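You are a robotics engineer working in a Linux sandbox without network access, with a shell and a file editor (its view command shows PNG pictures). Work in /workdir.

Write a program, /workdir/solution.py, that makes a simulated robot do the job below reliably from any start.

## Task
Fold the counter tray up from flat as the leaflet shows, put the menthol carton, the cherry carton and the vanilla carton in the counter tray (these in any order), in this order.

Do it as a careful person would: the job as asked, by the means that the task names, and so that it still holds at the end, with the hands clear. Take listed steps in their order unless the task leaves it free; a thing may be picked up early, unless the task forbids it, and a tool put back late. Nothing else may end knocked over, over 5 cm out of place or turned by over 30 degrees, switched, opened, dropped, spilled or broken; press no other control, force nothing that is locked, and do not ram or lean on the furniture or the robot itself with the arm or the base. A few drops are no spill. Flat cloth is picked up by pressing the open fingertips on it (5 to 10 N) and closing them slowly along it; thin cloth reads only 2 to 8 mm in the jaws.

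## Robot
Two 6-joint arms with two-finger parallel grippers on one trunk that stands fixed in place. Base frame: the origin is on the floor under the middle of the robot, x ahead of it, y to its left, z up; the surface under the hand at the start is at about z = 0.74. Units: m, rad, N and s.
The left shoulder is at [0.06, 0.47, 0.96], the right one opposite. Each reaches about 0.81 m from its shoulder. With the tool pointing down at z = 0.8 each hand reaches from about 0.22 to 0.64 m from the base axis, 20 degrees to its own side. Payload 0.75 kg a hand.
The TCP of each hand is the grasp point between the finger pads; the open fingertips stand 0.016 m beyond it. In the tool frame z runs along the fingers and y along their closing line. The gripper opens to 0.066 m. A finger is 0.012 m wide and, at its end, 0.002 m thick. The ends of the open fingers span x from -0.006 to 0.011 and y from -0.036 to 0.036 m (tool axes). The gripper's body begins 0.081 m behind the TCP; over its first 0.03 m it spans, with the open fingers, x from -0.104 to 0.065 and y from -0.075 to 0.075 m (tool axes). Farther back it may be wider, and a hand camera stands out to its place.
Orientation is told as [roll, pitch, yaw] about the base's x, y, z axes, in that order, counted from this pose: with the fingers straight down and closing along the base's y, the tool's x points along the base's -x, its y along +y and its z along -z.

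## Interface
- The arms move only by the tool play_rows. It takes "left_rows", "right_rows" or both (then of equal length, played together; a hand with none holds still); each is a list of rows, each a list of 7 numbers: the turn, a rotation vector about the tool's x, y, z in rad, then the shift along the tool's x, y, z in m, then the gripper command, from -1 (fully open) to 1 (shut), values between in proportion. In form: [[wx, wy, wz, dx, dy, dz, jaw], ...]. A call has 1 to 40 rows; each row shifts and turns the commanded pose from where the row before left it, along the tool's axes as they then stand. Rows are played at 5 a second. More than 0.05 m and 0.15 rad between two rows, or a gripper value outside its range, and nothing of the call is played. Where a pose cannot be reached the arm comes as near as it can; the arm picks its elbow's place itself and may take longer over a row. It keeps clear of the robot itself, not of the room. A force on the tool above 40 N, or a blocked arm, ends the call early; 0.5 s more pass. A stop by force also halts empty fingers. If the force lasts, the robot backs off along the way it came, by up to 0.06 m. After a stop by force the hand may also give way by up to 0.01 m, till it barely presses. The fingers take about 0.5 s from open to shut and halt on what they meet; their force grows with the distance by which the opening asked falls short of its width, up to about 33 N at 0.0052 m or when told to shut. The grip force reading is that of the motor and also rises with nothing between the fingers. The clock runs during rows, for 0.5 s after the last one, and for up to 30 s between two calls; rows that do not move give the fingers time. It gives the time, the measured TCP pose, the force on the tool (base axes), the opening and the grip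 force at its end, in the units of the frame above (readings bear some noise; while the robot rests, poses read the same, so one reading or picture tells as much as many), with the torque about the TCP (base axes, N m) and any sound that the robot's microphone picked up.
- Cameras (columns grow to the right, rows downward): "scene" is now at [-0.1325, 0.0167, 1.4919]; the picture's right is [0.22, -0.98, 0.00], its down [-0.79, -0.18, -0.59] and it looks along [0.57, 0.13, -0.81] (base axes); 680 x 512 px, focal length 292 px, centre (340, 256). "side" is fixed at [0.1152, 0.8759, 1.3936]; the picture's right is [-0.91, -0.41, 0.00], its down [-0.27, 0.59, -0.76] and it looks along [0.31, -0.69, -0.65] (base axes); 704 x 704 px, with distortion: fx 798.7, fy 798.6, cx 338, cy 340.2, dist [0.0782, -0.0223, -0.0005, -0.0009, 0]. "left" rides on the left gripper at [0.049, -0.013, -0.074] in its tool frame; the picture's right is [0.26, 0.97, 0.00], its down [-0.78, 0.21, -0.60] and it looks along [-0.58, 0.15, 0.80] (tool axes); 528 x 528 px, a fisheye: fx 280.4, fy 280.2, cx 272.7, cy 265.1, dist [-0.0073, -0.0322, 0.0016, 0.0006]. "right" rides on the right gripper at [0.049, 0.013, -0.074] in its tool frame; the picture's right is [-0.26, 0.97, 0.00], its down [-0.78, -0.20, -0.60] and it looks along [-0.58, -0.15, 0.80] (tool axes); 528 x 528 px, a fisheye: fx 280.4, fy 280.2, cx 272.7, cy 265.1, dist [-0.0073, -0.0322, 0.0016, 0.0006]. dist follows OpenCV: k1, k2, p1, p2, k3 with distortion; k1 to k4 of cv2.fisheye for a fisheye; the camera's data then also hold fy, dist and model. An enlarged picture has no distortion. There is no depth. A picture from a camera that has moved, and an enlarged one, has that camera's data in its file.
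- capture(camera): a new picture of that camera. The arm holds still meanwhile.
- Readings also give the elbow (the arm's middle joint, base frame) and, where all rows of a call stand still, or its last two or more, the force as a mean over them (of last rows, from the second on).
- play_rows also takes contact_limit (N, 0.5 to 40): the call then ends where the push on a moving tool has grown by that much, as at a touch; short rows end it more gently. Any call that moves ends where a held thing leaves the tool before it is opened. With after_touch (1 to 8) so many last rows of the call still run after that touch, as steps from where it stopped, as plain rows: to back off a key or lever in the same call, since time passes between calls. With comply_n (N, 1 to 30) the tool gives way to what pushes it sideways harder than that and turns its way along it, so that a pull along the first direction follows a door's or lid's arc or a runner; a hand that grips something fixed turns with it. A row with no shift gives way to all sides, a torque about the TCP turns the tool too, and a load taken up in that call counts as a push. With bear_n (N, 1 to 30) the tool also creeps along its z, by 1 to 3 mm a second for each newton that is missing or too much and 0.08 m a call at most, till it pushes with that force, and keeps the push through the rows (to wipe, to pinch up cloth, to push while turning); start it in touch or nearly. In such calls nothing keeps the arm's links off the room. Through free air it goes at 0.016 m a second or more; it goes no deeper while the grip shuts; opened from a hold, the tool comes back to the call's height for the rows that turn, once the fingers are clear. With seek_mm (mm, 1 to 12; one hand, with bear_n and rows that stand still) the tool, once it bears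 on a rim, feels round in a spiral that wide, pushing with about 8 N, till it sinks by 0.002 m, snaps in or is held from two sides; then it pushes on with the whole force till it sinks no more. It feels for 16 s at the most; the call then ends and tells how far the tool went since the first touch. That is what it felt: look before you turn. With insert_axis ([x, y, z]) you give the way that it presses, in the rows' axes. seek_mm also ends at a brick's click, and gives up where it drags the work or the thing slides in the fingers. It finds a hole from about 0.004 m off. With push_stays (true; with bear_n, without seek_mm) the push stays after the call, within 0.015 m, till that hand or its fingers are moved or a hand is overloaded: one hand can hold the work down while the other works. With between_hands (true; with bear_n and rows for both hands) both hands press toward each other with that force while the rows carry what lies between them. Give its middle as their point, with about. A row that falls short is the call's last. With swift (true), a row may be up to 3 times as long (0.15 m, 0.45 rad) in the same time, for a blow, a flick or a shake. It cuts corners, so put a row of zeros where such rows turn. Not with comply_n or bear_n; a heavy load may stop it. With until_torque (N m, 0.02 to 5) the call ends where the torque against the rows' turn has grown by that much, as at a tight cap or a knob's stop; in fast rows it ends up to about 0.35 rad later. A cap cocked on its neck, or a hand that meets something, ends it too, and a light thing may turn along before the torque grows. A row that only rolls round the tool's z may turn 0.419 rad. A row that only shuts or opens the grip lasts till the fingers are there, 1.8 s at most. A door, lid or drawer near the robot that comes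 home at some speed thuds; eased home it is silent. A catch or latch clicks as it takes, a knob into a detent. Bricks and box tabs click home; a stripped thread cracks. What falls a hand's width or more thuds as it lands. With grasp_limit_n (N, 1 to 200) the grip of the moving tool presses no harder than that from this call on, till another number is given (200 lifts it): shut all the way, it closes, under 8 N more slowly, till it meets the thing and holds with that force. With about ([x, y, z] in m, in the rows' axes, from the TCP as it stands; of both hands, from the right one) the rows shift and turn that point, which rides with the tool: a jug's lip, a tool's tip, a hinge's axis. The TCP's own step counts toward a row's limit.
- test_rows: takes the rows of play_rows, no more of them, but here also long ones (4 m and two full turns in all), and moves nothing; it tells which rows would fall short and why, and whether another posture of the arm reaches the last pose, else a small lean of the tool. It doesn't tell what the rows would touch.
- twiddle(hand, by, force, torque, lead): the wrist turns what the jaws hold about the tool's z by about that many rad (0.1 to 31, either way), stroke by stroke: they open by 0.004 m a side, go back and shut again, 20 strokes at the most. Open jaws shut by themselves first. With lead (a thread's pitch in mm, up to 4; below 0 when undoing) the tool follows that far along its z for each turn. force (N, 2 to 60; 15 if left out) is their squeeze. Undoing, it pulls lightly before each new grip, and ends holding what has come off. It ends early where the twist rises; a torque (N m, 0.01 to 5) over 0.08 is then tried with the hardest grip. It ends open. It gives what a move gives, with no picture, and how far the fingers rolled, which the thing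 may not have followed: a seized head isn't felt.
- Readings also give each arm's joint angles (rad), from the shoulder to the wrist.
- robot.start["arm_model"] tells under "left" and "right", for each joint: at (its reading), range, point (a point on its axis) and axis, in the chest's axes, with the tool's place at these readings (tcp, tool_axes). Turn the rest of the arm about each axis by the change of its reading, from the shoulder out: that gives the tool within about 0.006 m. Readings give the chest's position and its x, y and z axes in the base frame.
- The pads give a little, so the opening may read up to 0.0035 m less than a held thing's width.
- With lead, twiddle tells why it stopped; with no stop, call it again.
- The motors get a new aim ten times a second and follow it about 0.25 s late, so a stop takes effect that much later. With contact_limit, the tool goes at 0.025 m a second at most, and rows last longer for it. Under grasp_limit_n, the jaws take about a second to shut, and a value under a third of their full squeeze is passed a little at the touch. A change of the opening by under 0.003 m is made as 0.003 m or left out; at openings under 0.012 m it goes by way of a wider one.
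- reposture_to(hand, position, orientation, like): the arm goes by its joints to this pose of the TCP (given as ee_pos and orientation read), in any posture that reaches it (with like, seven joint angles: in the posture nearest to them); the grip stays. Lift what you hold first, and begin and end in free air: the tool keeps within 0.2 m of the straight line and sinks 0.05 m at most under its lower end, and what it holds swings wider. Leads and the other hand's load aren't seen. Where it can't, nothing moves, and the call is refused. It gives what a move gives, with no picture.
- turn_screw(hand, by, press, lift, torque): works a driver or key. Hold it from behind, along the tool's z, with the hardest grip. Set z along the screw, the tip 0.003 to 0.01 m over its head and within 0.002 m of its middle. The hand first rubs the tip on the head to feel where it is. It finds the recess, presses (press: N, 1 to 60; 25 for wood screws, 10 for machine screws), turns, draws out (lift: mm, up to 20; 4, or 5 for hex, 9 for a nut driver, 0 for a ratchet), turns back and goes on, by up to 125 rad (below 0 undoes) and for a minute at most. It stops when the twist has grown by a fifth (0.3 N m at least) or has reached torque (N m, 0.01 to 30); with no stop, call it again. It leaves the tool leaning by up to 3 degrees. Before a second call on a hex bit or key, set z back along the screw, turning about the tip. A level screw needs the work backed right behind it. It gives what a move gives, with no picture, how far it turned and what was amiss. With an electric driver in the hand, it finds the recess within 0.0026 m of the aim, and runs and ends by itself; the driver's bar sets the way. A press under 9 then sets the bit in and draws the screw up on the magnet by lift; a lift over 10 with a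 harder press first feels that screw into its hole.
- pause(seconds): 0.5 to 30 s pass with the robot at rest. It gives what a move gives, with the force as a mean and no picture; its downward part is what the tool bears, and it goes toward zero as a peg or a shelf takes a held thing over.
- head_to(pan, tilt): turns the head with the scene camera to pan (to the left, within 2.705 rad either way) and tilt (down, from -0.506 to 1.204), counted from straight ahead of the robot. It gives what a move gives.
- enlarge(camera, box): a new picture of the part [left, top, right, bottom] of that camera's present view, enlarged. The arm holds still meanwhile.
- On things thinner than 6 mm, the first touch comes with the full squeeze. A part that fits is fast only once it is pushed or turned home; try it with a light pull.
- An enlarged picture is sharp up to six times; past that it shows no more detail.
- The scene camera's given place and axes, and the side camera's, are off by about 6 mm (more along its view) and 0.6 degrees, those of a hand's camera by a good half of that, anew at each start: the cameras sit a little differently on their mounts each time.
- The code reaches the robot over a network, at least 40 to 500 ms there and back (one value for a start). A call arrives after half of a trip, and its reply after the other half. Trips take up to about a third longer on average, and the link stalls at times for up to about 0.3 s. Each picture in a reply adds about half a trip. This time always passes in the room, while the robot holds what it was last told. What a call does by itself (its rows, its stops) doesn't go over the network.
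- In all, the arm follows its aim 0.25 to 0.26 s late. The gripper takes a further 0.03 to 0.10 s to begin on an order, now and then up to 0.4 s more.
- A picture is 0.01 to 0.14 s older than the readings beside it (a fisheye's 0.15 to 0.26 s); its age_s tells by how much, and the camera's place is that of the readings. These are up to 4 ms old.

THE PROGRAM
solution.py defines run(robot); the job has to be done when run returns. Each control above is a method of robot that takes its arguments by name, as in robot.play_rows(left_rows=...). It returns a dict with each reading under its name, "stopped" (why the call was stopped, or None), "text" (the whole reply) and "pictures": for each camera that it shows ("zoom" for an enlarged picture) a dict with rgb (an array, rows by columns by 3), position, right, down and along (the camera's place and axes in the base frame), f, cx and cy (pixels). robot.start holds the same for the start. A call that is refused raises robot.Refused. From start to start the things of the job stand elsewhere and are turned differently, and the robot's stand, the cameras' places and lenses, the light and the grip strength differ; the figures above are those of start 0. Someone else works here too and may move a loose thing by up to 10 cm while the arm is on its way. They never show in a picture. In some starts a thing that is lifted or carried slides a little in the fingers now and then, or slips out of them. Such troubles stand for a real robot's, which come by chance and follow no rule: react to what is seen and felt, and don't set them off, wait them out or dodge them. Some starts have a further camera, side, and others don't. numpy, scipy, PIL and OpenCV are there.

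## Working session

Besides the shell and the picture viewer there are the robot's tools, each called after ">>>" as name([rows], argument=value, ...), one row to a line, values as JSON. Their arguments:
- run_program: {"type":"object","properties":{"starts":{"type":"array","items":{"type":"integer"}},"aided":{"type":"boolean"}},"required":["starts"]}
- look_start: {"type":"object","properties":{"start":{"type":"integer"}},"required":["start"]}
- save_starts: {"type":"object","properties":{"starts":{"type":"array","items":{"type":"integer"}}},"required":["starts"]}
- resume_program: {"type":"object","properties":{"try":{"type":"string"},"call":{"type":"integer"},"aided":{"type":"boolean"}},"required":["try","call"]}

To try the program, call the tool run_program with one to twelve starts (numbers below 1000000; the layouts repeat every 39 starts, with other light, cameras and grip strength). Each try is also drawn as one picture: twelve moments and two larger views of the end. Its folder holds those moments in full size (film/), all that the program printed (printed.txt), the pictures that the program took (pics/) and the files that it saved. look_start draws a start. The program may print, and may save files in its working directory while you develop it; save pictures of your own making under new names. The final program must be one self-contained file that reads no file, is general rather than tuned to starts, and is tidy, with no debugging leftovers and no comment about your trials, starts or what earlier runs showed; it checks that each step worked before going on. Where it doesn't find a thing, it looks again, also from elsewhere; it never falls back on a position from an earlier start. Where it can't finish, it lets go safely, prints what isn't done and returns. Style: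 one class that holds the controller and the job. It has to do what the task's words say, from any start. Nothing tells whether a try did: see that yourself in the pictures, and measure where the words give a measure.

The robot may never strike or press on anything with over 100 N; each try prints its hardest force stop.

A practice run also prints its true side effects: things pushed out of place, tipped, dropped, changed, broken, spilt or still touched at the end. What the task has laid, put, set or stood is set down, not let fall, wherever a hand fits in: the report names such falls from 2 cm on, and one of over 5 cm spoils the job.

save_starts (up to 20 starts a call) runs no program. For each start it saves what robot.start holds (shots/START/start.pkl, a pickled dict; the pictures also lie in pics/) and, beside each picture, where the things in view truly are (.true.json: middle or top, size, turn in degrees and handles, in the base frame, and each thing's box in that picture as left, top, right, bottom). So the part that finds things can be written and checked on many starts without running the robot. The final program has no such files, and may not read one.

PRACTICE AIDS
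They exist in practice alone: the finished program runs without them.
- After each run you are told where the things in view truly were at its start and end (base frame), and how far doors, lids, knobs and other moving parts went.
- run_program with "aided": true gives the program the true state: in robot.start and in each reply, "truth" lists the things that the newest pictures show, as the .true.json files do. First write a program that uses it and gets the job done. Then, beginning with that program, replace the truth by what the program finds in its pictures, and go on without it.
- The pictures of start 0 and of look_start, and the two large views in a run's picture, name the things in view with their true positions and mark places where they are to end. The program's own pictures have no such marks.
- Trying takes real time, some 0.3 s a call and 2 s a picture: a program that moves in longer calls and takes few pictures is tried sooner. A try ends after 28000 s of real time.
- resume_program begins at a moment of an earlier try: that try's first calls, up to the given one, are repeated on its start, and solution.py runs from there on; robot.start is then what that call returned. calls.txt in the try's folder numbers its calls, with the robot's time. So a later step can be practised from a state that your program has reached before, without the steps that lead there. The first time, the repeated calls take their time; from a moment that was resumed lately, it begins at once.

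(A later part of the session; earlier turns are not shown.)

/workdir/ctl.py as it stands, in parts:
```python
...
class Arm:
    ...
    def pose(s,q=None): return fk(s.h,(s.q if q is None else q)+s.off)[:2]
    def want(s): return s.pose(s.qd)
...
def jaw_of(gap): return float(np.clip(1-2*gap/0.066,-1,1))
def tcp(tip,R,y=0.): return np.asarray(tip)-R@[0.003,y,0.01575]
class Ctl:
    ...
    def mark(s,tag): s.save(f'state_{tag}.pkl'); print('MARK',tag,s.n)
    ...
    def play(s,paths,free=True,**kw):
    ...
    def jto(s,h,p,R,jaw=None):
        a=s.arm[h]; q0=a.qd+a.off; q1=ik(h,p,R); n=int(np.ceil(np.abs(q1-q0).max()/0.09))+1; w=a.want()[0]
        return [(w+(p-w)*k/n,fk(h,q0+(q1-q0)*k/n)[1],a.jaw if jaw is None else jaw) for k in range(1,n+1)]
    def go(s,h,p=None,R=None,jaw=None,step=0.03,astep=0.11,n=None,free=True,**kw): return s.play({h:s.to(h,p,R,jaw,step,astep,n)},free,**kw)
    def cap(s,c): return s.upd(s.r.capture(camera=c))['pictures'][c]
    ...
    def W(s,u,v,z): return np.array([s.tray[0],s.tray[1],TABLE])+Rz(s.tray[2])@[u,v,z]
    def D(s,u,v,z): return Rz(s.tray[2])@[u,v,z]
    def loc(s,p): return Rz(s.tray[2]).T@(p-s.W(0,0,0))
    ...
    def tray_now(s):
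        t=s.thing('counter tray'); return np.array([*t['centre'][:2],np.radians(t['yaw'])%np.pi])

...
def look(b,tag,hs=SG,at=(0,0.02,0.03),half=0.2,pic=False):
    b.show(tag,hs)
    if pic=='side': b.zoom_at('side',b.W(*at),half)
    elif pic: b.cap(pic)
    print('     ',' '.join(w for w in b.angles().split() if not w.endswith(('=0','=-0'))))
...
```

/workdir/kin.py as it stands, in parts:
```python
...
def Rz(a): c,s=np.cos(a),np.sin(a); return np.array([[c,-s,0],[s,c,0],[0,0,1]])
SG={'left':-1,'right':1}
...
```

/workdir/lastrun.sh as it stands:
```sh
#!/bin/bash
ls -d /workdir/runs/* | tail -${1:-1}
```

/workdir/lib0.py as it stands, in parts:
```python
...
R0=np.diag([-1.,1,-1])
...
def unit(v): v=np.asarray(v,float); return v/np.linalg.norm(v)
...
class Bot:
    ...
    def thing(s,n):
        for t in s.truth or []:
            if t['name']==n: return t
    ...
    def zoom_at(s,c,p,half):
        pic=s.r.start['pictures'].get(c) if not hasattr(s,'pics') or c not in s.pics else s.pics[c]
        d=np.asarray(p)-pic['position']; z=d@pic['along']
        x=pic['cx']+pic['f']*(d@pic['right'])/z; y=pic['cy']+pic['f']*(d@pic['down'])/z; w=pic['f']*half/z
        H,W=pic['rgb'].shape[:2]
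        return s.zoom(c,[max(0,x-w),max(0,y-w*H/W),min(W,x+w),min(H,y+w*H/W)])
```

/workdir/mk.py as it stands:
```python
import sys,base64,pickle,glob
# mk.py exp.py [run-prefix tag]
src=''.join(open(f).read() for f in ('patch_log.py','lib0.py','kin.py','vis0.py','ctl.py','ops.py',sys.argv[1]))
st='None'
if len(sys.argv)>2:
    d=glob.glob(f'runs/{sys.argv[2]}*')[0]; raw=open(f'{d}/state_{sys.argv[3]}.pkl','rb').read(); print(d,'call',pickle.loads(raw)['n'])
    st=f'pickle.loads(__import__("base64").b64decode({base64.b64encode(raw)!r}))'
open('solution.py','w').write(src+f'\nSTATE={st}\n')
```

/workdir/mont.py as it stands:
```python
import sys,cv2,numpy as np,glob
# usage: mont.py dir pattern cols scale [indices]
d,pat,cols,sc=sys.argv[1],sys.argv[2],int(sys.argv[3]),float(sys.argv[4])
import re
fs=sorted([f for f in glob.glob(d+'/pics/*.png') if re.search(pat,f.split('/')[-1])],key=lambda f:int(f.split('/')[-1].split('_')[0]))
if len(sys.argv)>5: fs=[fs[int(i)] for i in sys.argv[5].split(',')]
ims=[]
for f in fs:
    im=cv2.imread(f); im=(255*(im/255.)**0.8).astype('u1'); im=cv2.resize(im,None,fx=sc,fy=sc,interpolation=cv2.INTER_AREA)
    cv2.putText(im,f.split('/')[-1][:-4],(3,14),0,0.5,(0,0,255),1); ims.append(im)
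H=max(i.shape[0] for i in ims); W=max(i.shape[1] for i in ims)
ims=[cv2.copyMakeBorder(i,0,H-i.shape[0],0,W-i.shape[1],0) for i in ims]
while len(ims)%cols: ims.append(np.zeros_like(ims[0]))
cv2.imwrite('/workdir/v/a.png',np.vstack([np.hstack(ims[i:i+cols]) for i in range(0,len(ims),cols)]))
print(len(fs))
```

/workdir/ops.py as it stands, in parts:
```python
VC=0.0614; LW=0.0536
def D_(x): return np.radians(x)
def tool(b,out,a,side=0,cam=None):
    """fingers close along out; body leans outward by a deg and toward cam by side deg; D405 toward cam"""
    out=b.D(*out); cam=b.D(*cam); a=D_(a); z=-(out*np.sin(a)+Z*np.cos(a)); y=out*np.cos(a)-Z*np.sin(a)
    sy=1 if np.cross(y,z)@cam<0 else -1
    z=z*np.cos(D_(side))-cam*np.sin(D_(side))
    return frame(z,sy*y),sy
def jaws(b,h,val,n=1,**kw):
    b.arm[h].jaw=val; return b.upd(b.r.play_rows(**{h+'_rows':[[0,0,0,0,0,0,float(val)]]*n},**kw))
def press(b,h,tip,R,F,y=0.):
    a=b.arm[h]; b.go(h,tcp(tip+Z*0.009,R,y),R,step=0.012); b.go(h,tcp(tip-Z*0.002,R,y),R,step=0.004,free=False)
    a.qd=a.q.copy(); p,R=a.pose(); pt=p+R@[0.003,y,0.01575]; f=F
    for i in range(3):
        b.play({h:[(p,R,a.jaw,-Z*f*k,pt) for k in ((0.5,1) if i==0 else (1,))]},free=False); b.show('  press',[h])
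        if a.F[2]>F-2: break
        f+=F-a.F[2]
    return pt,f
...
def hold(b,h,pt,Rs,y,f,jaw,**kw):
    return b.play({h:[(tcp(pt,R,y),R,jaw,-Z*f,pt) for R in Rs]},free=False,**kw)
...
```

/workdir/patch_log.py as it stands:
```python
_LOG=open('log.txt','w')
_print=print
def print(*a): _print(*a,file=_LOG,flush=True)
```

>>> resume_program(try="017_start33", call=14, aided=true)

```text
start 33: the program ran to its end; ended at 82 s after 51 calls; force stops 0; side effects: none; picture: runs/046_start33/film.png
truly, at the start (base frame, m): counter tray middle [0.383, 0.014, 0.741], turned 88.0 degrees; menthol carton middle [0.546, 0.413, 0.762], turned -117.0 degrees; counter tray inside top [0.379, 0.014, 0.743], turned 88.0 degrees; cherry carton middle [0.604, -0.29, 0.762], turned 134.0 degrees; vanilla carton middle [0.396, -0.309, 0.762], turned -142.0 degrees; counter tray right wall top middle [0.388, 0.186, 0.741], turned to 0.0 degrees (shut 90.0, open 0.0); counter tray right outer wall middle [0.387, 0.156, 0.741], turned to 0.0 degrees (shut 90.0, open 0.0); counter tray right inner wall middle [0.389, 0.216, 0.741], turned to 0.0 degrees (shut 90.0, open 0.0); counter tray right back ear middle [0.3, 0.156, 0.741], turned to 0.0 degrees (shut 90.0, open 0.0); counter tray right front ear middle [0.474, 0.151, 0.741], turned to 0.0 degrees (shut 90.0, open 0.0); counter tray back wall middle [0.295, 0.016, 0.741], turned to 0.0 degrees (shut 90.0, open 0.0); counter tray front wall middle [0.472, 0.012, 0.741], turned to 0.0 degrees (shut 90.0, open 0.0); counter tray left inner wall middle [0.378, -0.188, 0.741], turned to 0.0 degrees (shut 90.0, open 0.0); counter tray left wall top middle [0.379, -0.158, 0.741], turned to 0.0 degrees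 (shut 90.0, open 0.0); counter tray left outer wall middle [0.38, -0.129, 0.741], turned to 0.0 degrees (shut 90.0, open 0.0); counter tray left back ear middle [0.293, -0.123, 0.741], turned to 0.0 degrees (shut 90.0, open 0.0)
truly, at the end (base frame, m): counter tray middle [0.387, 0.009, 0.741], turned 88.0 degrees; menthol carton middle [0.546, 0.413, 0.762], turned -117.0 degrees; counter tray inside top [0.383, 0.009, 0.743], turned 88.0 degrees; cherry carton middle [0.604, -0.29, 0.762], turned 134.0 degrees; vanilla carton middle [0.396, -0.309, 0.762], turned -142.0 degrees; counter tray back wall middle [0.316, 0.012, 0.766], turned to 66.8 degrees (shut 90.0, open 0.0); counter tray left back ear middle [0.31, -0.127, 0.765], turned to -0.1 degrees (shut 90.0, open 0.0); counter tray left outer wall middle [0.382, -0.133, 0.742], turned to 0.3 degrees (shut 90.0, open 0.0); counter tray left wall top middle [0.38, -0.163, 0.742], turned to -0.0 degrees (shut 90.0, open 0.0); counter tray left inner wall middle [0.379, -0.192, 0.742], turned to -0.0 degrees (shut 90.0, open 0.0); counter tray right front ear middle [0.478, 0.145, 0.751], turned to 0.2 degrees (shut 90.0, open 0.0); counter tray front wall middle [0.474, 0.006, 0.751], turned to 21.8 degrees (shut 90.0, open 0.0); counter tray right inner wall middle [0.396, 0.211, 0.742], turned to -0.0 degrees (shut 90.0, open 0.0); counter tray right back ear middle [0.322, 0.152, 0.765], turned to -0.1 degrees (shut 90.0, open 0.0); counter tray right wall top middle [0.395, 0.182, 0.742], turned to -0.0 degrees (shut 90.0, open 0.0); counter tray left front ear middle [0.467, -0.134, 0.751], turned to 0.1 degrees (shut 90.0, open 0.0)
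truly, parts that move: counter tray right wall top turns from 90 (shut) to 0 (open) degrees: 0 at the start, 0 to 0 on the way, -0 at the end; counter tray right outer wall turns from 90 (shut) to 0 (open) degrees: 0 at the start, 0 to 2.2 on the way, 0.3 at the end; counter tray right inner wall turns from 90 (shut) to 0 (open) degrees: 0 at the start, 0 to 0 on the way, -0 at the end; counter tray right back ear turns from 90 (shut) to 0 (open) degrees: 0 at the start, -0.1 to 0 on the way, -0.1 at the end; counter tray right front ear turns from 90 (shut) to 0 (open) degrees: 0 at the start, 0 to 0.2 on the way, 0.2 at the end; counter tray back wall turns from 90 (shut) to 0 (open) degrees: 0 at the start, -0.2 to 130.4 on the way, 66.8 at the end; counter tray front wall turns from 90 (shut) to 0 (open) degrees: 0 at the start, 0 to 44 on the way, 21.8 at the end; counter tray left inner wall turns from 90 (shut) to 0 (open) degrees: 0 at the start, 0 to 0 on the way, -0 at the end
```

```bash
cd /workdir && cat $(./lastrun.sh)/log.txt | cut -c1-20,100-; grep -o 'tilt.*' $(./lastrun.sh)/log.txt; python3 mont.py $(./lastrun.sh) zoom 4 0.6
```

```text
local right 206 0.07
side lean left 15
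  press t=31.7 | l t
  press t=32.6 | l t
  press t=33.4 | l t
beside t=35.7 | l tir tip=[-58.7  99.6   4.6] e=[0.8 1.3 3.2] a=0.7 F=[-4.6 -7.5  8.5] g=40.2 0.3
      [0.385, 0.012,
side lean right 10
push t=37.3 | l tip=tip=[-61.3  91.9   4.8] e=[ 1.5 -1.4 -0.2] a=0.5 F=[-12.7  -7.7   5.6] g=42.1 4.3
      [0.385, 0.012,
lift 0.01 t=38.2 | l | r tip=[-61.4  91.7   5.3] e=[ 1.7 -1.4  0.2] a=0.3 F=[-11.6  -2.5  -4.7] g=42.1 6.3
      [0.385, 0.012,
lift 8 t=39.9 | l tir tip=[-61.4  90.1  28.1] e=[ 1.6 -1.4 -1.2] a=0.6 F=[-9.9 -3.2 -6. ] g=41.8 3.9
      [0.386, 0.012,
lift 16 t=41.6 | l t r tip=[-61.7  85.2  52. ] e=[ 1.5 -1.7 -1.1] a=0.5 F=[-10.7  -2.2  -5.3] g=41.8 4.6
      [0.387, 0.012,
lift 19 t=42.9 | l t r tip=[-61.7  82.   61.7] e=[ 1.8 -1.7 -0.2] a=0.5 F=[-9.6 -2.4 -4.2] g=41.6 4.4
      [0.388, 0.012,
lift 22 t=44.1 | l t r tip=[-61.6  79.2  69.6] e=[ 1.5 -1.6 -0.8] a=0.5 F=[-9.6 -3.3 -3.6] g=41.8 3.8
      [0.389, 0.012,
lift 25 t=45.4 | l t r tip=[-61.7  75.4  78.5] e=[ 1.6 -1.7 -0.2] a=0.4 F=[-10.   -3.1  -3.8] g=41.6 4.1
      [0.391, 0.012,
lift 28 t=46.7 | l t r tip=[-61.9  71.   86.9] e=[ 2. -2.  0.] a=0.6 F=[-9.9 -2.2 -2.9] g=41.6 4.1
      [0.392, 0.012,
lift 32 t=48.0 | l t r tip=[-62.   64.8  98.2] e=[ 2.1 -2.   0.8] a=0.7 F=[-10.3  -5.2  -1.9] g=41.6 3.5
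      [0.394, 0.012,
lift 12 t=50.7 | l t r tip=[-63.3  77.3  43.9] e=[12.  -3.5  2.5] a=1.3 F=[1.9 2.6 3.4] g=40.0 0.1
      [0.385, 0.012,
rest t=52.4 | l tip=tip=[-59.1  99.3  38.1] e=[0.2 0.8 1.2] a=0.4 F=[ 5.5 11.  -3.6] g=40.0 0.1
      [0.385, 0.012,
MARK rest 45
under t=53.6 | l tip tip=[-58.7  92.3  21. ] e=[-1.6  1.3  0.2] a=0.5 F=[-2.6 -6.5  3.5] g=40.0 0.1
      [0.385, 0.012,
lift 25 t=56.1 | l t r tip=[-57.4  71.1  70.9] e=[-1.3  1.6  1.2] a=0.6 F=[ 0.4 11.4 -3.8] g=40.8 1.5
      [0.391, 0.012,
lift 45 t=58.6 | l t r tip=[-52.6  22.8 115.1] e=[-0.9  1.   1.6] a=0.6 F=[ 1.5 10.2 -3.9] g=40.5 0.8
      [0.403, 0.012,
MARK lifted 50
fork t=60.9 | l tip=tip=[-58.8  40.  100.9] e=[-2.9  1.2 -1.1] a=0.4 F=[ 0.8  1.6 -0.2] g=1.9 23.6
      [0.402, 0.012,
top t=63.2 | l tip=[ip=[-57.7  53.8  84.8] e=[-0.8  2.2  1.6] a=0.8 F=[2.5 5.7 1.6] g=1.9 23.9
      [0.396, 0.011,
holder off t=67.7 | 7 | r tip=[-58.9  54.7  83.5] e=[-2.   1.1  0.1] a=0.3 F=[0.4 0.5 2.8] g=1.9 24.4
      [0.397, 0.01, 
fold (20, 55) t=69.423.9
      [0.392, 0.009,
fold (0, 75) t=71.1 4.0
      [0.387, 0.01, 
fold (0, 95) t=73.0 7 23.6
      [0.387, 0.01, 
fold (0, 115) t=74.624.2
      [0.387, 0.01, 
fold (0, 133) t=76.3.2 24.1
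      [0.387, 0.01, 
done t=81.5 | r tip=
      [0.387, 0.009,
MARK near 65
tilt 0
tilt 0
tilt 0
tilt 7 bw=2 fw=7 row=1
tilt 14 bw=5 fw=14 low=1 row=1
tilt 17 bw=5 fw=17 low=1 row=1
tilt 20 bw=5 fw=20 low=1 row=1
tilt 23 bw=5 fw=23 low=1 row=2
tilt 26 bw=5 fw=26 low=1 row=2
tilt 30 bw=5 fw=30 low=2 row=2
tilt 6 bw=1 fw=6 low=1 row=1
tilt 6 bw=1 fw=6 low=1 row=1
tilt 6 bw=1 fw=6 low=1 row=1
tilt 24 bw=2 fw=24 low=2 row=2
tilt 44 bw=4 fw=44 low=2 row=2
tilt 43 bw=4 fw=42 low=2 row=2
tilt 34 bw=3 fw=34 low=2 row=2
tilt 32 bw=4 fw=28 low=1 row=1
tilt 21 bw=27 fw=22 low=1 row=1
tilt 0 bw=69 fw=22 low=1
tilt 0 bw=89 fw=22 low=1
tilt 0 bw=111 fw=22 low=1 row=1
tilt 0 bw=130 fw=22
tilt 0 bw=67 fw=22
15
```

View /workdir/v/a.png

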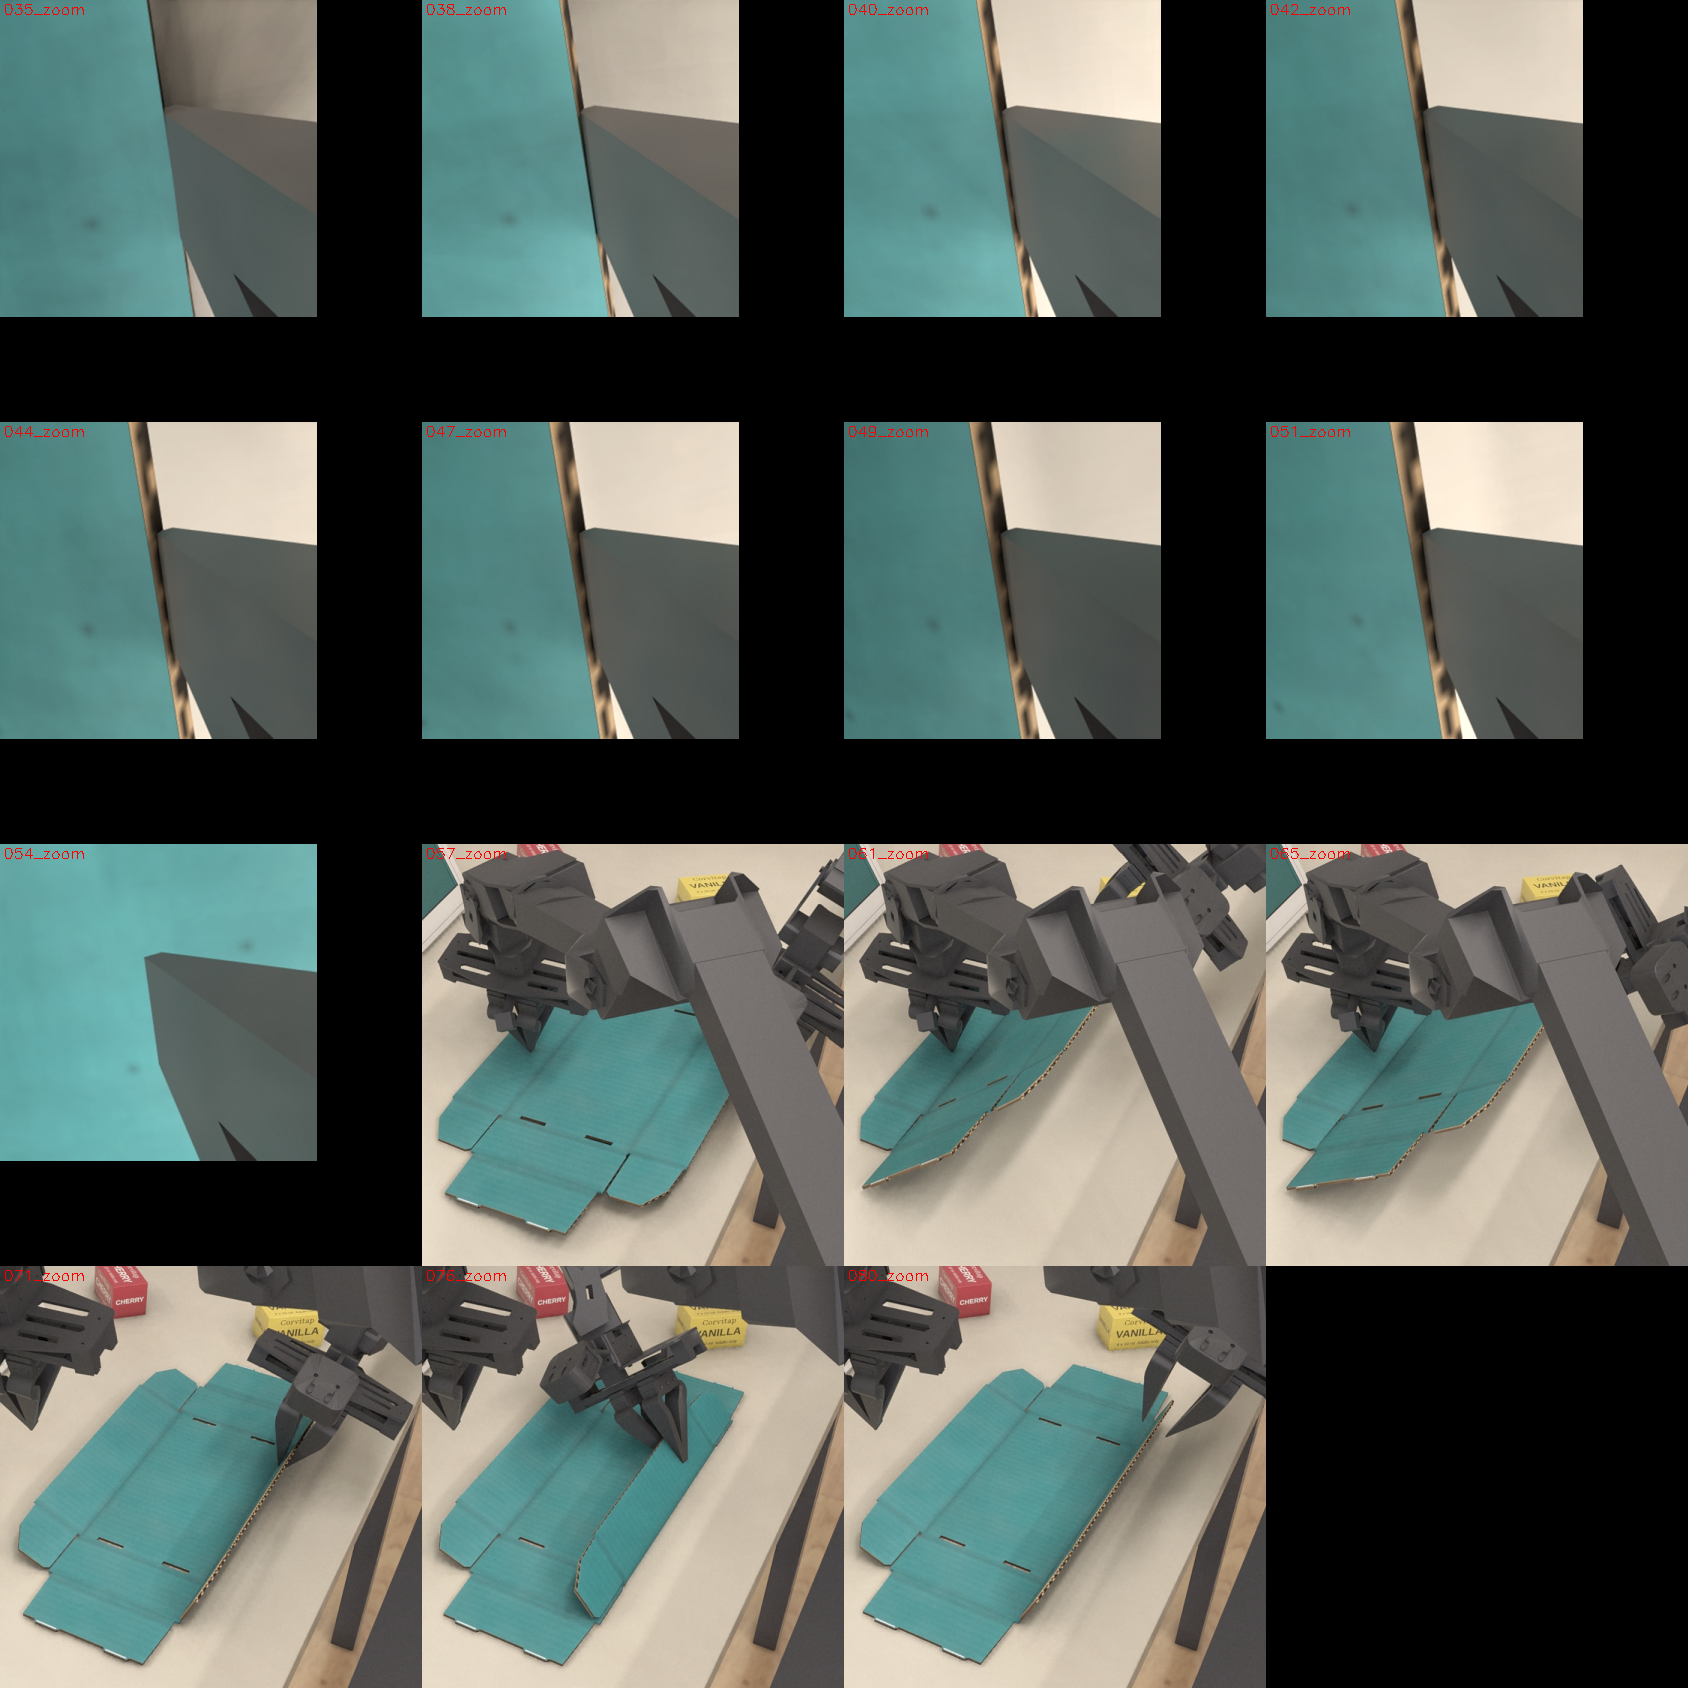

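```bash
cd /workdir
cat >> ops.py <<'E'
def farwall(b,h,u):
    a=b.arm[h]; out=(0,-1,0); inw=(SG[h],0,0); T=lambda th:tool(b,out,-th,0,inw)[0]; sy=tool(b,out,0,0,inw)[1]; yi=-sy*0.033
    tip=lambda z,v=0.053:b.W(u,-v,0.003+z)
    b.play({h:b.jto(h,tcp(tip(0.08),T(0),yi),T(0),-1)})
    pt,f=press(b,h,tip(0),T(0),20,yi)
    jaws(b,h,1,2,grasp_limit_n=11); look(b,'closed',[h])
    t0=0; p,R=a.pose(); pt=p+R@[0.003,-sy*a.gap/2,0.01575]
    for th in (14,28,42):
        hold(b,h,pt,[T(x) for x in np.linspace(t0,th,5)[1:]],-sy*(a.gap/2-0.001),f,1); t0=th; look(b,f'tilt {th}',[h],pic='side' if th==42 else 0)
    hold(b,h,pt,[T(x) for x in np.linspace(t0,15,6)[1:]],-sy*a.gap/2,f,1); look(b,'back',[h])
    hold(b,h,pt,[T(15)]*2+[T(x) for x in (10,5,0)],yi,f*0.6,-1,grasp_limit_n=200); look(b,'open',[h]); b.mark('far1')
    p,R=a.pose(); pt=p+R@[0.003,yi,0.01575]
    for gs in ((.056,.05,.044,.038),(.032,.026,.02),(.014,.008,.003,0)):
        b.play({h:[(tcp(pt+b.D(0,-1,0)*np.interp(g,[0,.056],[.006,0])+Z*np.interp(g,[0,.02],[.004,0]),T(0),-sy*g/2),T(0),jaw_of(g),-Z*f*0.6,pt) for g in gs]},free=False); look(b,'close',[h])
    b.zoom_at('side',b.W(u,0,0.03),0.2)
    p,R=a.pose(); t=b.loc(p+R@[0.003,0,0.01575]); rho=t[2]-0.003; c=b.W(t[0],t[1],0.003)
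    def fold(th,F,jaw=1): t=c+rho*(Z*np.cos(D_(th))+b.D(0,1,0)*np.sin(D_(th))); return (tcp(t,T(th)),T(th),jaw,-Z*F,t)
    t0=0
    for th in (20,39):
        b.play({h:[fold(x,7) for x in np.linspace(t0,th,5)[1:]]},free=False); t0=th; look(b,f'over {th}',[h],pic='side' if th==39 else 0)
    b.play({h:[fold(x,2) for x in np.linspace(t0,-5,9)[1:]]+[fold(-5,0,jaw_of(0.04))]*2},free=False)
    b.go(h,a.want()[0]+Z*0.07,step=0.015); look(b,'done',[h],pic='side')
def park(b,h): b.play({h:b.jto(h,np.array([0.36,-SG[h]*0.27,0.95]),R0)})
E
cat > e30.py <<'E'
def job(b):
    b.cap('side'); b.tray=b.tray_now(); b.go('right',b.arm['right'].want()[0]+Z*0.05); park(b,'right'); farwall(b,'left',0.07); b.mark('far')
E
python3 mk.py e30.py 046 near
```

```text
runs/046_start33 call 65
```

>>> resume_program(try="046_start33", call=65, aided=true)

```text
start 33: the program ran to its end; ended at 122 s after 25 calls; force stops 0; side effects: none; picture: runs/047_start33/film.png
truly, at the start (base frame, m): counter tray middle [0.383, 0.014, 0.741], turned 88.0 degrees; menthol carton middle [0.546, 0.413, 0.762], turned -117.0 degrees; counter tray inside top [0.379, 0.014, 0.743], turned 88.0 degrees; cherry carton middle [0.604, -0.29, 0.762], turned 134.0 degrees; vanilla carton middle [0.396, -0.309, 0.762], turned -142.0 degrees; counter tray right wall top middle [0.388, 0.186, 0.741], turned to 0.0 degrees (shut 90.0, open 0.0); counter tray right outer wall middle [0.387, 0.156, 0.741], turned to 0.0 degrees (shut 90.0, open 0.0); counter tray right inner wall middle [0.389, 0.216, 0.741], turned to 0.0 degrees (shut 90.0, open 0.0); counter tray right back ear middle [0.3, 0.156, 0.741], turned to 0.0 degrees (shut 90.0, open 0.0); counter tray right front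 ear middle [0.474, 0.151, 0.741], turned to 0.0 degrees (shut 90.0, open 0.0); counter tray back wall middle [0.295, 0.016, 0.741], turned to 0.0 degrees (shut 90.0, open 0.0); counter tray front wall middle [0.472, 0.012, 0.741], turned to 0.0 degrees (shut 90.0, open 0.0); counter tray left inner wall middle [0.378, -0.188, 0.741], turned to 0.0 degrees (shut 90.0, open 0.0); counter tray left wall top middle [0.379, -0.158, 0.741], turned to 0.0 degrees (shut 90.0, open 0.0); counter tray left outer wall middle [0.38, -0.129, 0.741], turned to 0.0 degrees (shut 90.0, open 0.0); counter tray left back ear middle [0.293, -0.123, 0.741], turned to 0.0 degrees (shut 90.0, open 0.0)
truly, at the end (base frame, m): counter tray middle [0.383, 0.011, 0.741], turned 88.0 degrees; menthol carton middle [0.546, 0.413, 0.762], turned -117.0 degrees; counter tray inside top [0.379, 0.011, 0.743], turned 88.0 degrees; cherry carton middle [0.604, -0.29, 0.762], turned 134.0 degrees; vanilla carton middle [0.396, -0.309, 0.762], turned -142.0 degrees; counter tray front wall middle [0.456, 0.008, 0.766], turned to 64.3 degrees (shut 90.0, open 0.0); counter tray right front ear middle [0.461, 0.148, 0.764], turned to 0.1 degrees (shut 90.0, open 0.0); counter tray right outer wall middle [0.389, 0.154, 0.742], turned to 0.5 degrees (shut 90.0, open 0.0); counter tray right wall top middle [0.39, 0.183, 0.742], turned to -0.1 degrees (shut 90.0, open 0.0); counter tray back wall middle [0.311, 0.014, 0.766], turned to 65.8 degrees (shut 90.0, open 0.0); counter tray right back ear middle [0.317, 0.153, 0.765], turned to -0.1 degrees (shut 90.0, open 0.0); counter tray right inner wall middle [0.391, 0.213, 0.742], turned to -0.0 degrees (shut 90.0, open 0.0); counter tray left front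 ear middle [0.45, -0.131, 0.764], turned to 0.1 degrees (shut 90.0, open 0.0); counter tray left inner wall middle [0.376, -0.19, 0.742], turned to -0.0 degrees (shut 90.0, open 0.0); counter tray left outer wall middle [0.378, -0.131, 0.742], turned to 0.1 degrees (shut 90.0, open 0.0); counter tray left wall top middle [0.377, -0.161, 0.742], turned to -0.0 degrees (shut 90.0, open 0.0)
truly, parts that move: counter tray right wall top turns from 90 (shut) to 0 (open) degrees: 0 at the start, -0.1 to 0 on the way, -0.1 at the end; counter tray right outer wall turns from 90 (shut) to 0 (open) degrees: 0 at the start, 0 to 2.2 on the way, 0.5 at the end; counter tray right inner wall turns from 90 (shut) to 0 (open) degrees: 0 at the start, 0 to 0 on the way, -0 at the end; counter tray right back ear turns from 90 (shut) to 0 (open) degrees: 0 at the start, -0.1 to 0 on the way, -0.1 at the end; counter tray right front ear turns from 90 (shut) to 0 (open) degrees: 0 at the start, 0 to 0.2 on the way, 0.1 at the end; counter tray back wall turns from 90 (shut) to 0 (open) degrees: 0 at the start, -0.2 to 130.4 on the way, 65.8 at the end; counter tray front wall turns from 90 (shut) to 0 (open) degrees: 0 at the start, 0 to 125.9 on the way, 64.3 at the end; counter tray left inner wall turns from 90 (shut) to 0 (open) degrees: 0 at the start, 0 to 0 on the way, -0 at the end
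```

```bash
cd /workdir && cat $(./lastrun.sh)/log.txt; python3 mont.py $(./lastrun.sh) zoom 4 0.5 -4,-3,-2,-1
```

```text
  press t=94.6 | l tip=[ 69.4 -87.2   4.6] e=[ 0.  -0.1 -0.2] a=0.0 F=[ 3.1 -2.  14.2] g=65.6 0.4
  press t=95.5 | l tip=[ 69.4 -87.1   4.6] e=[-0.1 -0.1 -0.2] a=0.1 F=[ 8.3 -7.1 20.2] g=65.6 0.0
closed t=101.3 | l tip=[ 69.2 -83.3   4.5] e=[-3.7 -0.1 -0.4] a=0.5 F=[-2.3  2.4 21.9] g=55.4 11.1
      [0.388, 0.009, 0.741] yaw 88.0 tilt 0 bw=67 fw=22
tilt 14 t=103.0 | l tip=[ 69.5 -82.4  10.9] e=[ 0.8  0.1 -0.1] a=0.3 F=[10.  -9.8  9.7] g=46.2 11.3
      [0.385, 0.009, 0.741] yaw 88.0 tilt 0 bw=66 fw=37
tilt 28 t=104.5 | l tip=[ 71.  -77.2  16.9] e=[2.1 1.7 2. ] a=0.3 F=[ 8.2 -8.1 10.2] g=45.1 9.9
      [0.383, 0.01, 0.741] yaw 89.0 tilt 0 bw=66 fw=51 row=1
tilt 42 t=105.9 | l tip=[ 70.1 -73.3  21.8] e=[1.7 0.8 2.9] a=0.5 F=[ 4.3 -2.2 18.4] g=45.1 10.6
      [0.383, 0.01, 0.741] yaw 89.0 tilt 0 bw=66 fw=65 row=1
back t=107.9 | l tip=[ 71.2 -79.3  11.7] e=[1.8 1.9 1.3] a=0.7 F=[-3.2  6.7 17.7] g=45.1 9.6
      [0.383, 0.01, 0.742] yaw 89.0 tilt 0 bw=66 fw=38 row=1
open t=109.7 | l tip=[ 70.8 -85.9   4.4] e=[-2.7  1.5 -0.2] a=0.5 F=[-11.    9.9  11.6] g=65.9 0.1
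      [0.381, 0.01, 0.742] yaw 89.0 tilt 0 bw=66 fw=31 row=1
MARK far1 80
close t=111.1 | l tip=[ 71.1 -77.8   5.8] e=[3.8 0.1 1.4] a=0.8 F=[ 11.6 -10.4   5.9] g=40.8 5.6
      [0.382, 0.011, 0.742] yaw 88.0 tilt 0 bw=66 fw=34
close t=112.6 | l tip=[ 70.8 -76.   15.9] e=[ 8.9 -0.2 11.5] a=2.1 F=[ 5.2 -0.3 12.4] g=23.8 15.8
      [0.381, 0.011, 0.741] yaw 88.0 tilt 0 bw=66 fw=50 row=1
close t=114.0 | l tip=[ 68.7 -61.7  19.2] e=[ 2.6 -2.2 10.8] a=1.2 F=[ 5.1 -4.1 15. ] g=3.8 13.1
      [0.383, 0.01, 0.741] yaw 88.0 tilt 0 bw=66 fw=83 row=1
over 20 t=115.7 | l tip=[ 67.8 -55.6  19.3] e=[-0.5 -0.9  1.1] a=0.4 F=[ 4.6 -6.6  3.1] g=2.7 23.9
      [0.384, 0.009, 0.741] yaw 88.0 tilt 0 bw=66 fw=104 row=1
over 39 t=117.2 | l tip=[ 66.4 -50.3  17.1] e=[-1.1 -2.2  1.7] a=0.8 F=[0.3 1.1 7.7] g=2.2 23.6
      [0.384, 0.009, 0.741] yaw 87.0 tilt 0 bw=66 fw=126
done t=122.0 | l tip=[ 69.6 -64.3  91.1] e=[1.1 0.9 2. ] a=0.4 F=[-0.5  0.4 -4.8] g=40.0 0.1
      [0.383, 0.011, 0.741] yaw 88.0 tilt 0 bw=66 fw=64
MARK far 90
4
```

View /workdir/v/a.png

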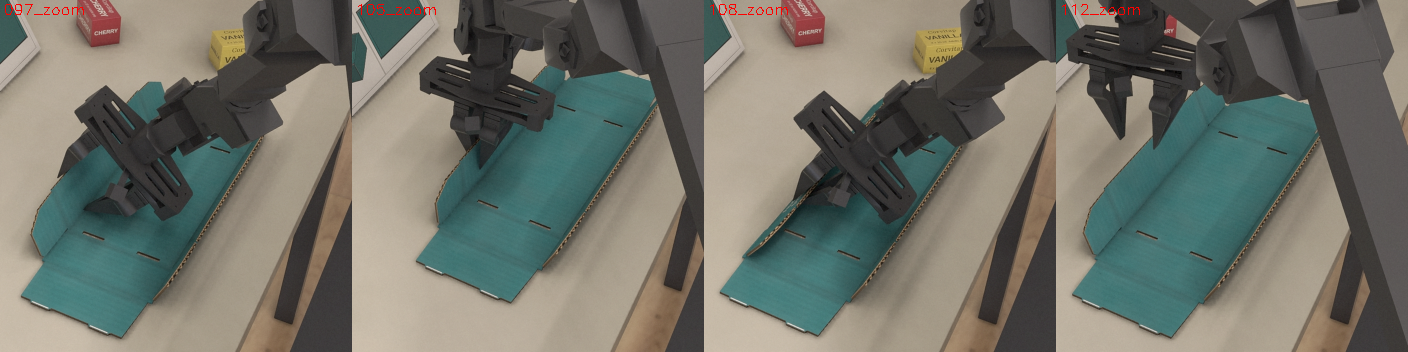

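```bash
cd /workdir
cat >> ops.py <<'E'
def ang(b,n): return b.thing('counter tray '+n)['now']
EAR=np.array([(0,51.6),(31.5,49.6),(56.5,35.9),(56.5,6.9),(52.9,3.2),(0,3)])/1000
def inside(X,gap=0.):
    """depth of tool-frame points inside the shut fingers"""
    d=0.01575-X[...,2]; y=np.abs(X[...,1])-gap/2
    return np.min([d,0.008+0.204*d-X[...,0],X[...,0]+0.0018+0.352*d,0.0021+0.422*d-y],0)
def earpts(b,su,sv,phi,eps):
    w=np.array([0,sv*np.cos(phi),np.sin(phi)]); n=np.array([0,-sv*np.sin(phi),np.cos(phi)]); U=np.array([su,0,0.])
    e=U*np.cos(eps)+n*np.sin(eps); m=n*np.cos(eps)-U*np.sin(eps); O=np.array([su*0.11245,sv*VC,0.0015])-m*0.0015
    return (lambda s,h:b.W(0,0,0)+(O+np.multiply.outer(s,e)+np.multiply.outer(h,w))@Rz(b.tray[2]).T),b.D(*m)
def ear(b,h,su,sv,phi,R,top=128):
    S,Hh=np.meshgrid(np.linspace(0,0.0565,30),np.linspace(0,1,25)); Hh=0.003+Hh*(np.interp(S,EAR[:3,0],EAR[:3,1])-0.003)
    def P(eps,back=0):
        f,m=earpts(b,su,sv,D_(phi),D_(eps)); X=f(S.ravel(),Hh.ravel()); c=f(0.04,0.03); m=unit(m*[1,1,0])
        for t in np.arange(0,0.04,0.0005):
            if inside((X-tcp(c-m*t,R))@R).max()<0: break
        return (tcp(c-m*(t+back),R),R,0.98)
    p=P(0,0.012)[0]
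    b.play({h:b.jto(h,p+Z*0.05,R,0.98)}); b.go(h,p,step=0.015)
    x0=0
    for x in (45,90,top):
        b.play({h:[P(y) for y in np.linspace(x0,x,6)]},free=False); x0=x; look(b,f'ear {x}',[h],pic='side' if x==top else 0)
    b.play({h:[P(y) for y in np.linspace(top,60,6)[1:]]+[P(60,0.004)]+[(P(60,0.004)[0]+Z*z,R,0.98) for z in (.015,.035,.05)]},free=False); look(b,'ear done',[h])
def holdfloor(b,h,u,lean=20,P=20):
    R=tool(b,(-SG[h],0,0),lean,0,(0,-1,0))[0]
    b.play({h:b.jto(h,tcp(b.W(u,0,0.09),R),R,0.98)})
    pt,f=press(b,h,b.W(u,0,0.003),R,P); p,R=b.arm[h].want()
    return lambda F=np.zeros(3):(p,R,0.98,-Z*f+F,pt)
def flaplift(b,h,su,H,hh):
    a=b.arm[h]; out=(su,0,0); cam=(0,-1,0); g=0.04; sy=tool(b,out,0,0,cam)[1]; T=lambda al:tool(b,out,al,0,cam)[0]; jw=jaw_of(g); LE=0.1101
    dirv=lambda x:b.D(su*np.cos(D_(x)),0,np.sin(D_(x)))
    b.play({h:b.jto(h,tcp(b.W(su*0.232,0,0.09),T(10),sy*g/2),T(10),jw)})
    b.go(h,tcp(b.W(su*0.232,0,0.01),T(10),sy*g/2),step=0.012); b.go(h,tcp(b.W(su*0.231,0,-0.002),T(10),sy*g/2),step=0.004,free=False); look(b,'beside',[h])
    a.qd=a.q.copy(); p0,R=a.pose(); z0=b.loc(p0+R@[0.003,sy*g/2,0.01575])[2]; C=b.W(su*0.1159,0,z0+0.0003)
    def P(psi,r,N,Tn,al=10,d=0):
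        R=T(al); e=C+dirv(psi)*r; t=e+R[:,2]*d; return (tcp(t,R,sy*(g/2+0.096*d)),R,jw,-N*dirv(psi)+Tn*dirv(psi+90),e)
    N=6; V=dirv(0); g0=a.gap
    b.play({h:[P(0,LE+.003,0,-1),P(0,LE,0,-2),P(0,LE-.001,N/2,-2),P(0,LE-.002,N,-3)],hh:[H(),H(),H(V*N/4),H(V*N/2)]},free=False); look(b,'push',[h]); p=0
    for x in (15,32,14):
        b.play({h:[P(y,LE-0.002,N,min(1.5,y*.2)) for y in np.linspace(p,x,7)[1:]],hh:[H(V*N/2)]},free=False); p=x; look(b,f'lift {x}',[h])
    b.play({h:[P(12,LE,0,0),P(12,LE+.005,0,0),P(12,LE+.007,0,0)],hh:[H(V*N/4),H()]},free=False); look(b,'rest',[h])
    b.play({h:[P(8,LE+.006,0,0,15,.004),P(8,LE+.005,0,0,22,.01),P(8,LE,0,0,22,.01)]},free=False); look(b,'under',[h]); p=8
    I=np.interp
    for x in (35,60,85,100):
        b.play({h:[P(y,LE-0.002,I(y,[8,12,35,50],[0,3,3,0]),1.5,I(y,[8,50,85],[22,22,5]),I(y,[8,50],[.01,.02])) for y in np.linspace(p,x,7)[1:]]},free=False); p=x; look(b,f'lift {x}',[h],pic='side' if x in(60,100) else 0)
    b.play({h:[P(y,LE+0.001,0,0,I(y,[8,50,85],[22,22,5]),0.02) for y in np.linspace(p,45,7)[1:]]},free=False); b.go(h,a.want()[0]+dirv(60)*0.05); look(b,'let go',[h],pic='side')
E
cat > e31.py <<'E'
def job(b):
    b.cap('side'); b.tray=b.tray_now(); park(b,'left'); H=holdfloor(b,'right',-0.04); R=tool(b,(1,0,0),20,0,(0,-1,0))[0]
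    ear(b,'left',1,1,67,R); ear(b,'left',1,-1,67,R); b.mark('ears'); b.cap('side'); b.tray=b.tray_now()
    flaplift(b,'left',1,H,'right'); b.mark('flap')
E
python3 mk.py e31.py 047 far
```

```text
runs/047_start33 call 90
```

>>> resume_program(try="047_start33", call=90, aided=true)

```text
start 33: the program ran to its end; ended at 184 s after 40 calls; force stops 0; side effects: ct tray is still touched; picture: runs/048_start33/film.png
truly, at the start (base frame, m): counter tray middle [0.383, 0.014, 0.741], turned 88.0 degrees; menthol carton middle [0.546, 0.413, 0.762], turned -117.0 degrees; counter tray inside top [0.379, 0.014, 0.743], turned 88.0 degrees; cherry carton middle [0.604, -0.29, 0.762], turned 134.0 degrees; vanilla carton middle [0.396, -0.309, 0.762], turned -142.0 degrees; counter tray right wall top middle [0.388, 0.186, 0.741], turned to 0.0 degrees (shut 90.0, open 0.0); counter tray right outer wall middle [0.387, 0.156, 0.741], turned to 0.0 degrees (shut 90.0, open 0.0); counter tray right inner wall middle [0.389, 0.216, 0.741], turned to 0.0 degrees (shut 90.0, open 0.0); counter tray right back ear middle [0.3, 0.156, 0.741], turned to 0.0 degrees (shut 90.0, open 0.0); counter tray right front ear middle [0.474, 0.151, 0.741], turned to 0.0 degrees (shut 90.0, open 0.0); counter tray back wall middle [0.295, 0.016, 0.741], turned to 0.0 degrees (shut 90.0, open 0.0); counter tray front wall middle [0.472, 0.012, 0.741], turned to 0.0 degrees (shut 90.0, open 0.0); counter tray left inner wall middle [0.378, -0.188, 0.741], turned to 0.0 degrees (shut 90.0, open 0.0); counter tray left wall top middle [0.379, -0.158, 0.741], turned to 0.0 degrees (shut 90.0, open 0.0); counter tray left outer wall middle [0.38, -0.129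, 0.741], turned to 0.0 degrees (shut 90.0, open 0.0); counter tray left back ear middle [0.293, -0.123, 0.741], turned to 0.0 degrees (shut 90.0, open 0.0)
truly, at the end (base frame, m): counter tray middle [0.384, 0.011, 0.741], turned 88.0 degrees; menthol carton middle [0.546, 0.413, 0.762], turned -117.0 degrees; counter tray inside top [0.38, 0.011, 0.743], turned 88.0 degrees; cherry carton middle [0.604, -0.29, 0.762], turned 134.0 degrees; vanilla carton middle [0.396, -0.309, 0.762], turned -142.0 degrees; counter tray right inner wall middle [0.391, 0.184, 0.806], turned to 1.4 degrees (shut 90.0, open 0.0); counter tray front wall middle [0.459, 0.008, 0.764], turned to 59.2 degrees (shut 90.0, open 0.0); counter tray back wall middle [0.31, 0.014, 0.765], turned to 61.2 degrees (shut 90.0, open 0.0); counter tray right wall top middle [0.39, 0.165, 0.783], turned to 1.4 degrees (shut 90.0, open 0.0); counter tray left outer wall middle [0.378, -0.131, 0.742], turned to 0.1 degrees (shut 90.0, open 0.0); counter tray left front ear middle [0.453, -0.131, 0.763], turned to 0.1 degrees (shut 90.0, open 0.0); counter tray left back ear middle [0.305, -0.125, 0.764], turned to -0.1 degrees (shut 90.0, open 0.0); counter tray right outer wall middle [0.39, 0.145, 0.761], turned to 47.4 degrees (shut 90.0, open 0.0); counter tray left wall top middle [0.377, -0.161, 0.742], turned to -0.0 degrees (shut 90.0, open 0.0); counter tray right front ear middle [0.443, 0.133, 0.776], turned to 63.6 degrees (shut 90.0, open 0.0); counter tray right back ear middle [0.337, 0.137, 0.775], turned to 64.0 degrees (shut 90.0, open 0.0)
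truly, parts that move: counter tray right wall top turns from 90 (shut) to 0 (open) degrees: 0 at the start, -0.1 to 15 on the way, 1.4 at the end; counter tray right outer wall turns from 90 (shut) to 0 (open) degrees: 0 at the start, 0 to 97.8 on the way, 47.4 at the end; counter tray right inner wall turns from 90 (shut) to 0 (open) degrees: 0 at the start, 0 to 13.8 on the way, 1.4 at the end; counter tray right back ear turns from 90 (shut) to 0 (open) degrees: 0 at the start, -0.1 to 126.7 on the way, 64 at the end; counter tray right front ear turns from 90 (shut) to 0 (open) degrees: 0 at the start, 0 to 125.4 on the way, 63.6 at the end; counter tray back wall turns from 90 (shut) to 0 (open) degrees: 0 at the start, 0 to 77.4 on the way, 61.2 at the end; counter tray front wall turns from 90 (shut) to 0 (open) degrees: 0 at the start, 0 to 125.9 on the way, 59.2 at the end; counter tray left inner wall turns from 90 (shut) to 0 (open) degrees: 0 at the start, 0 to 0 on the way, -0 at the end
```

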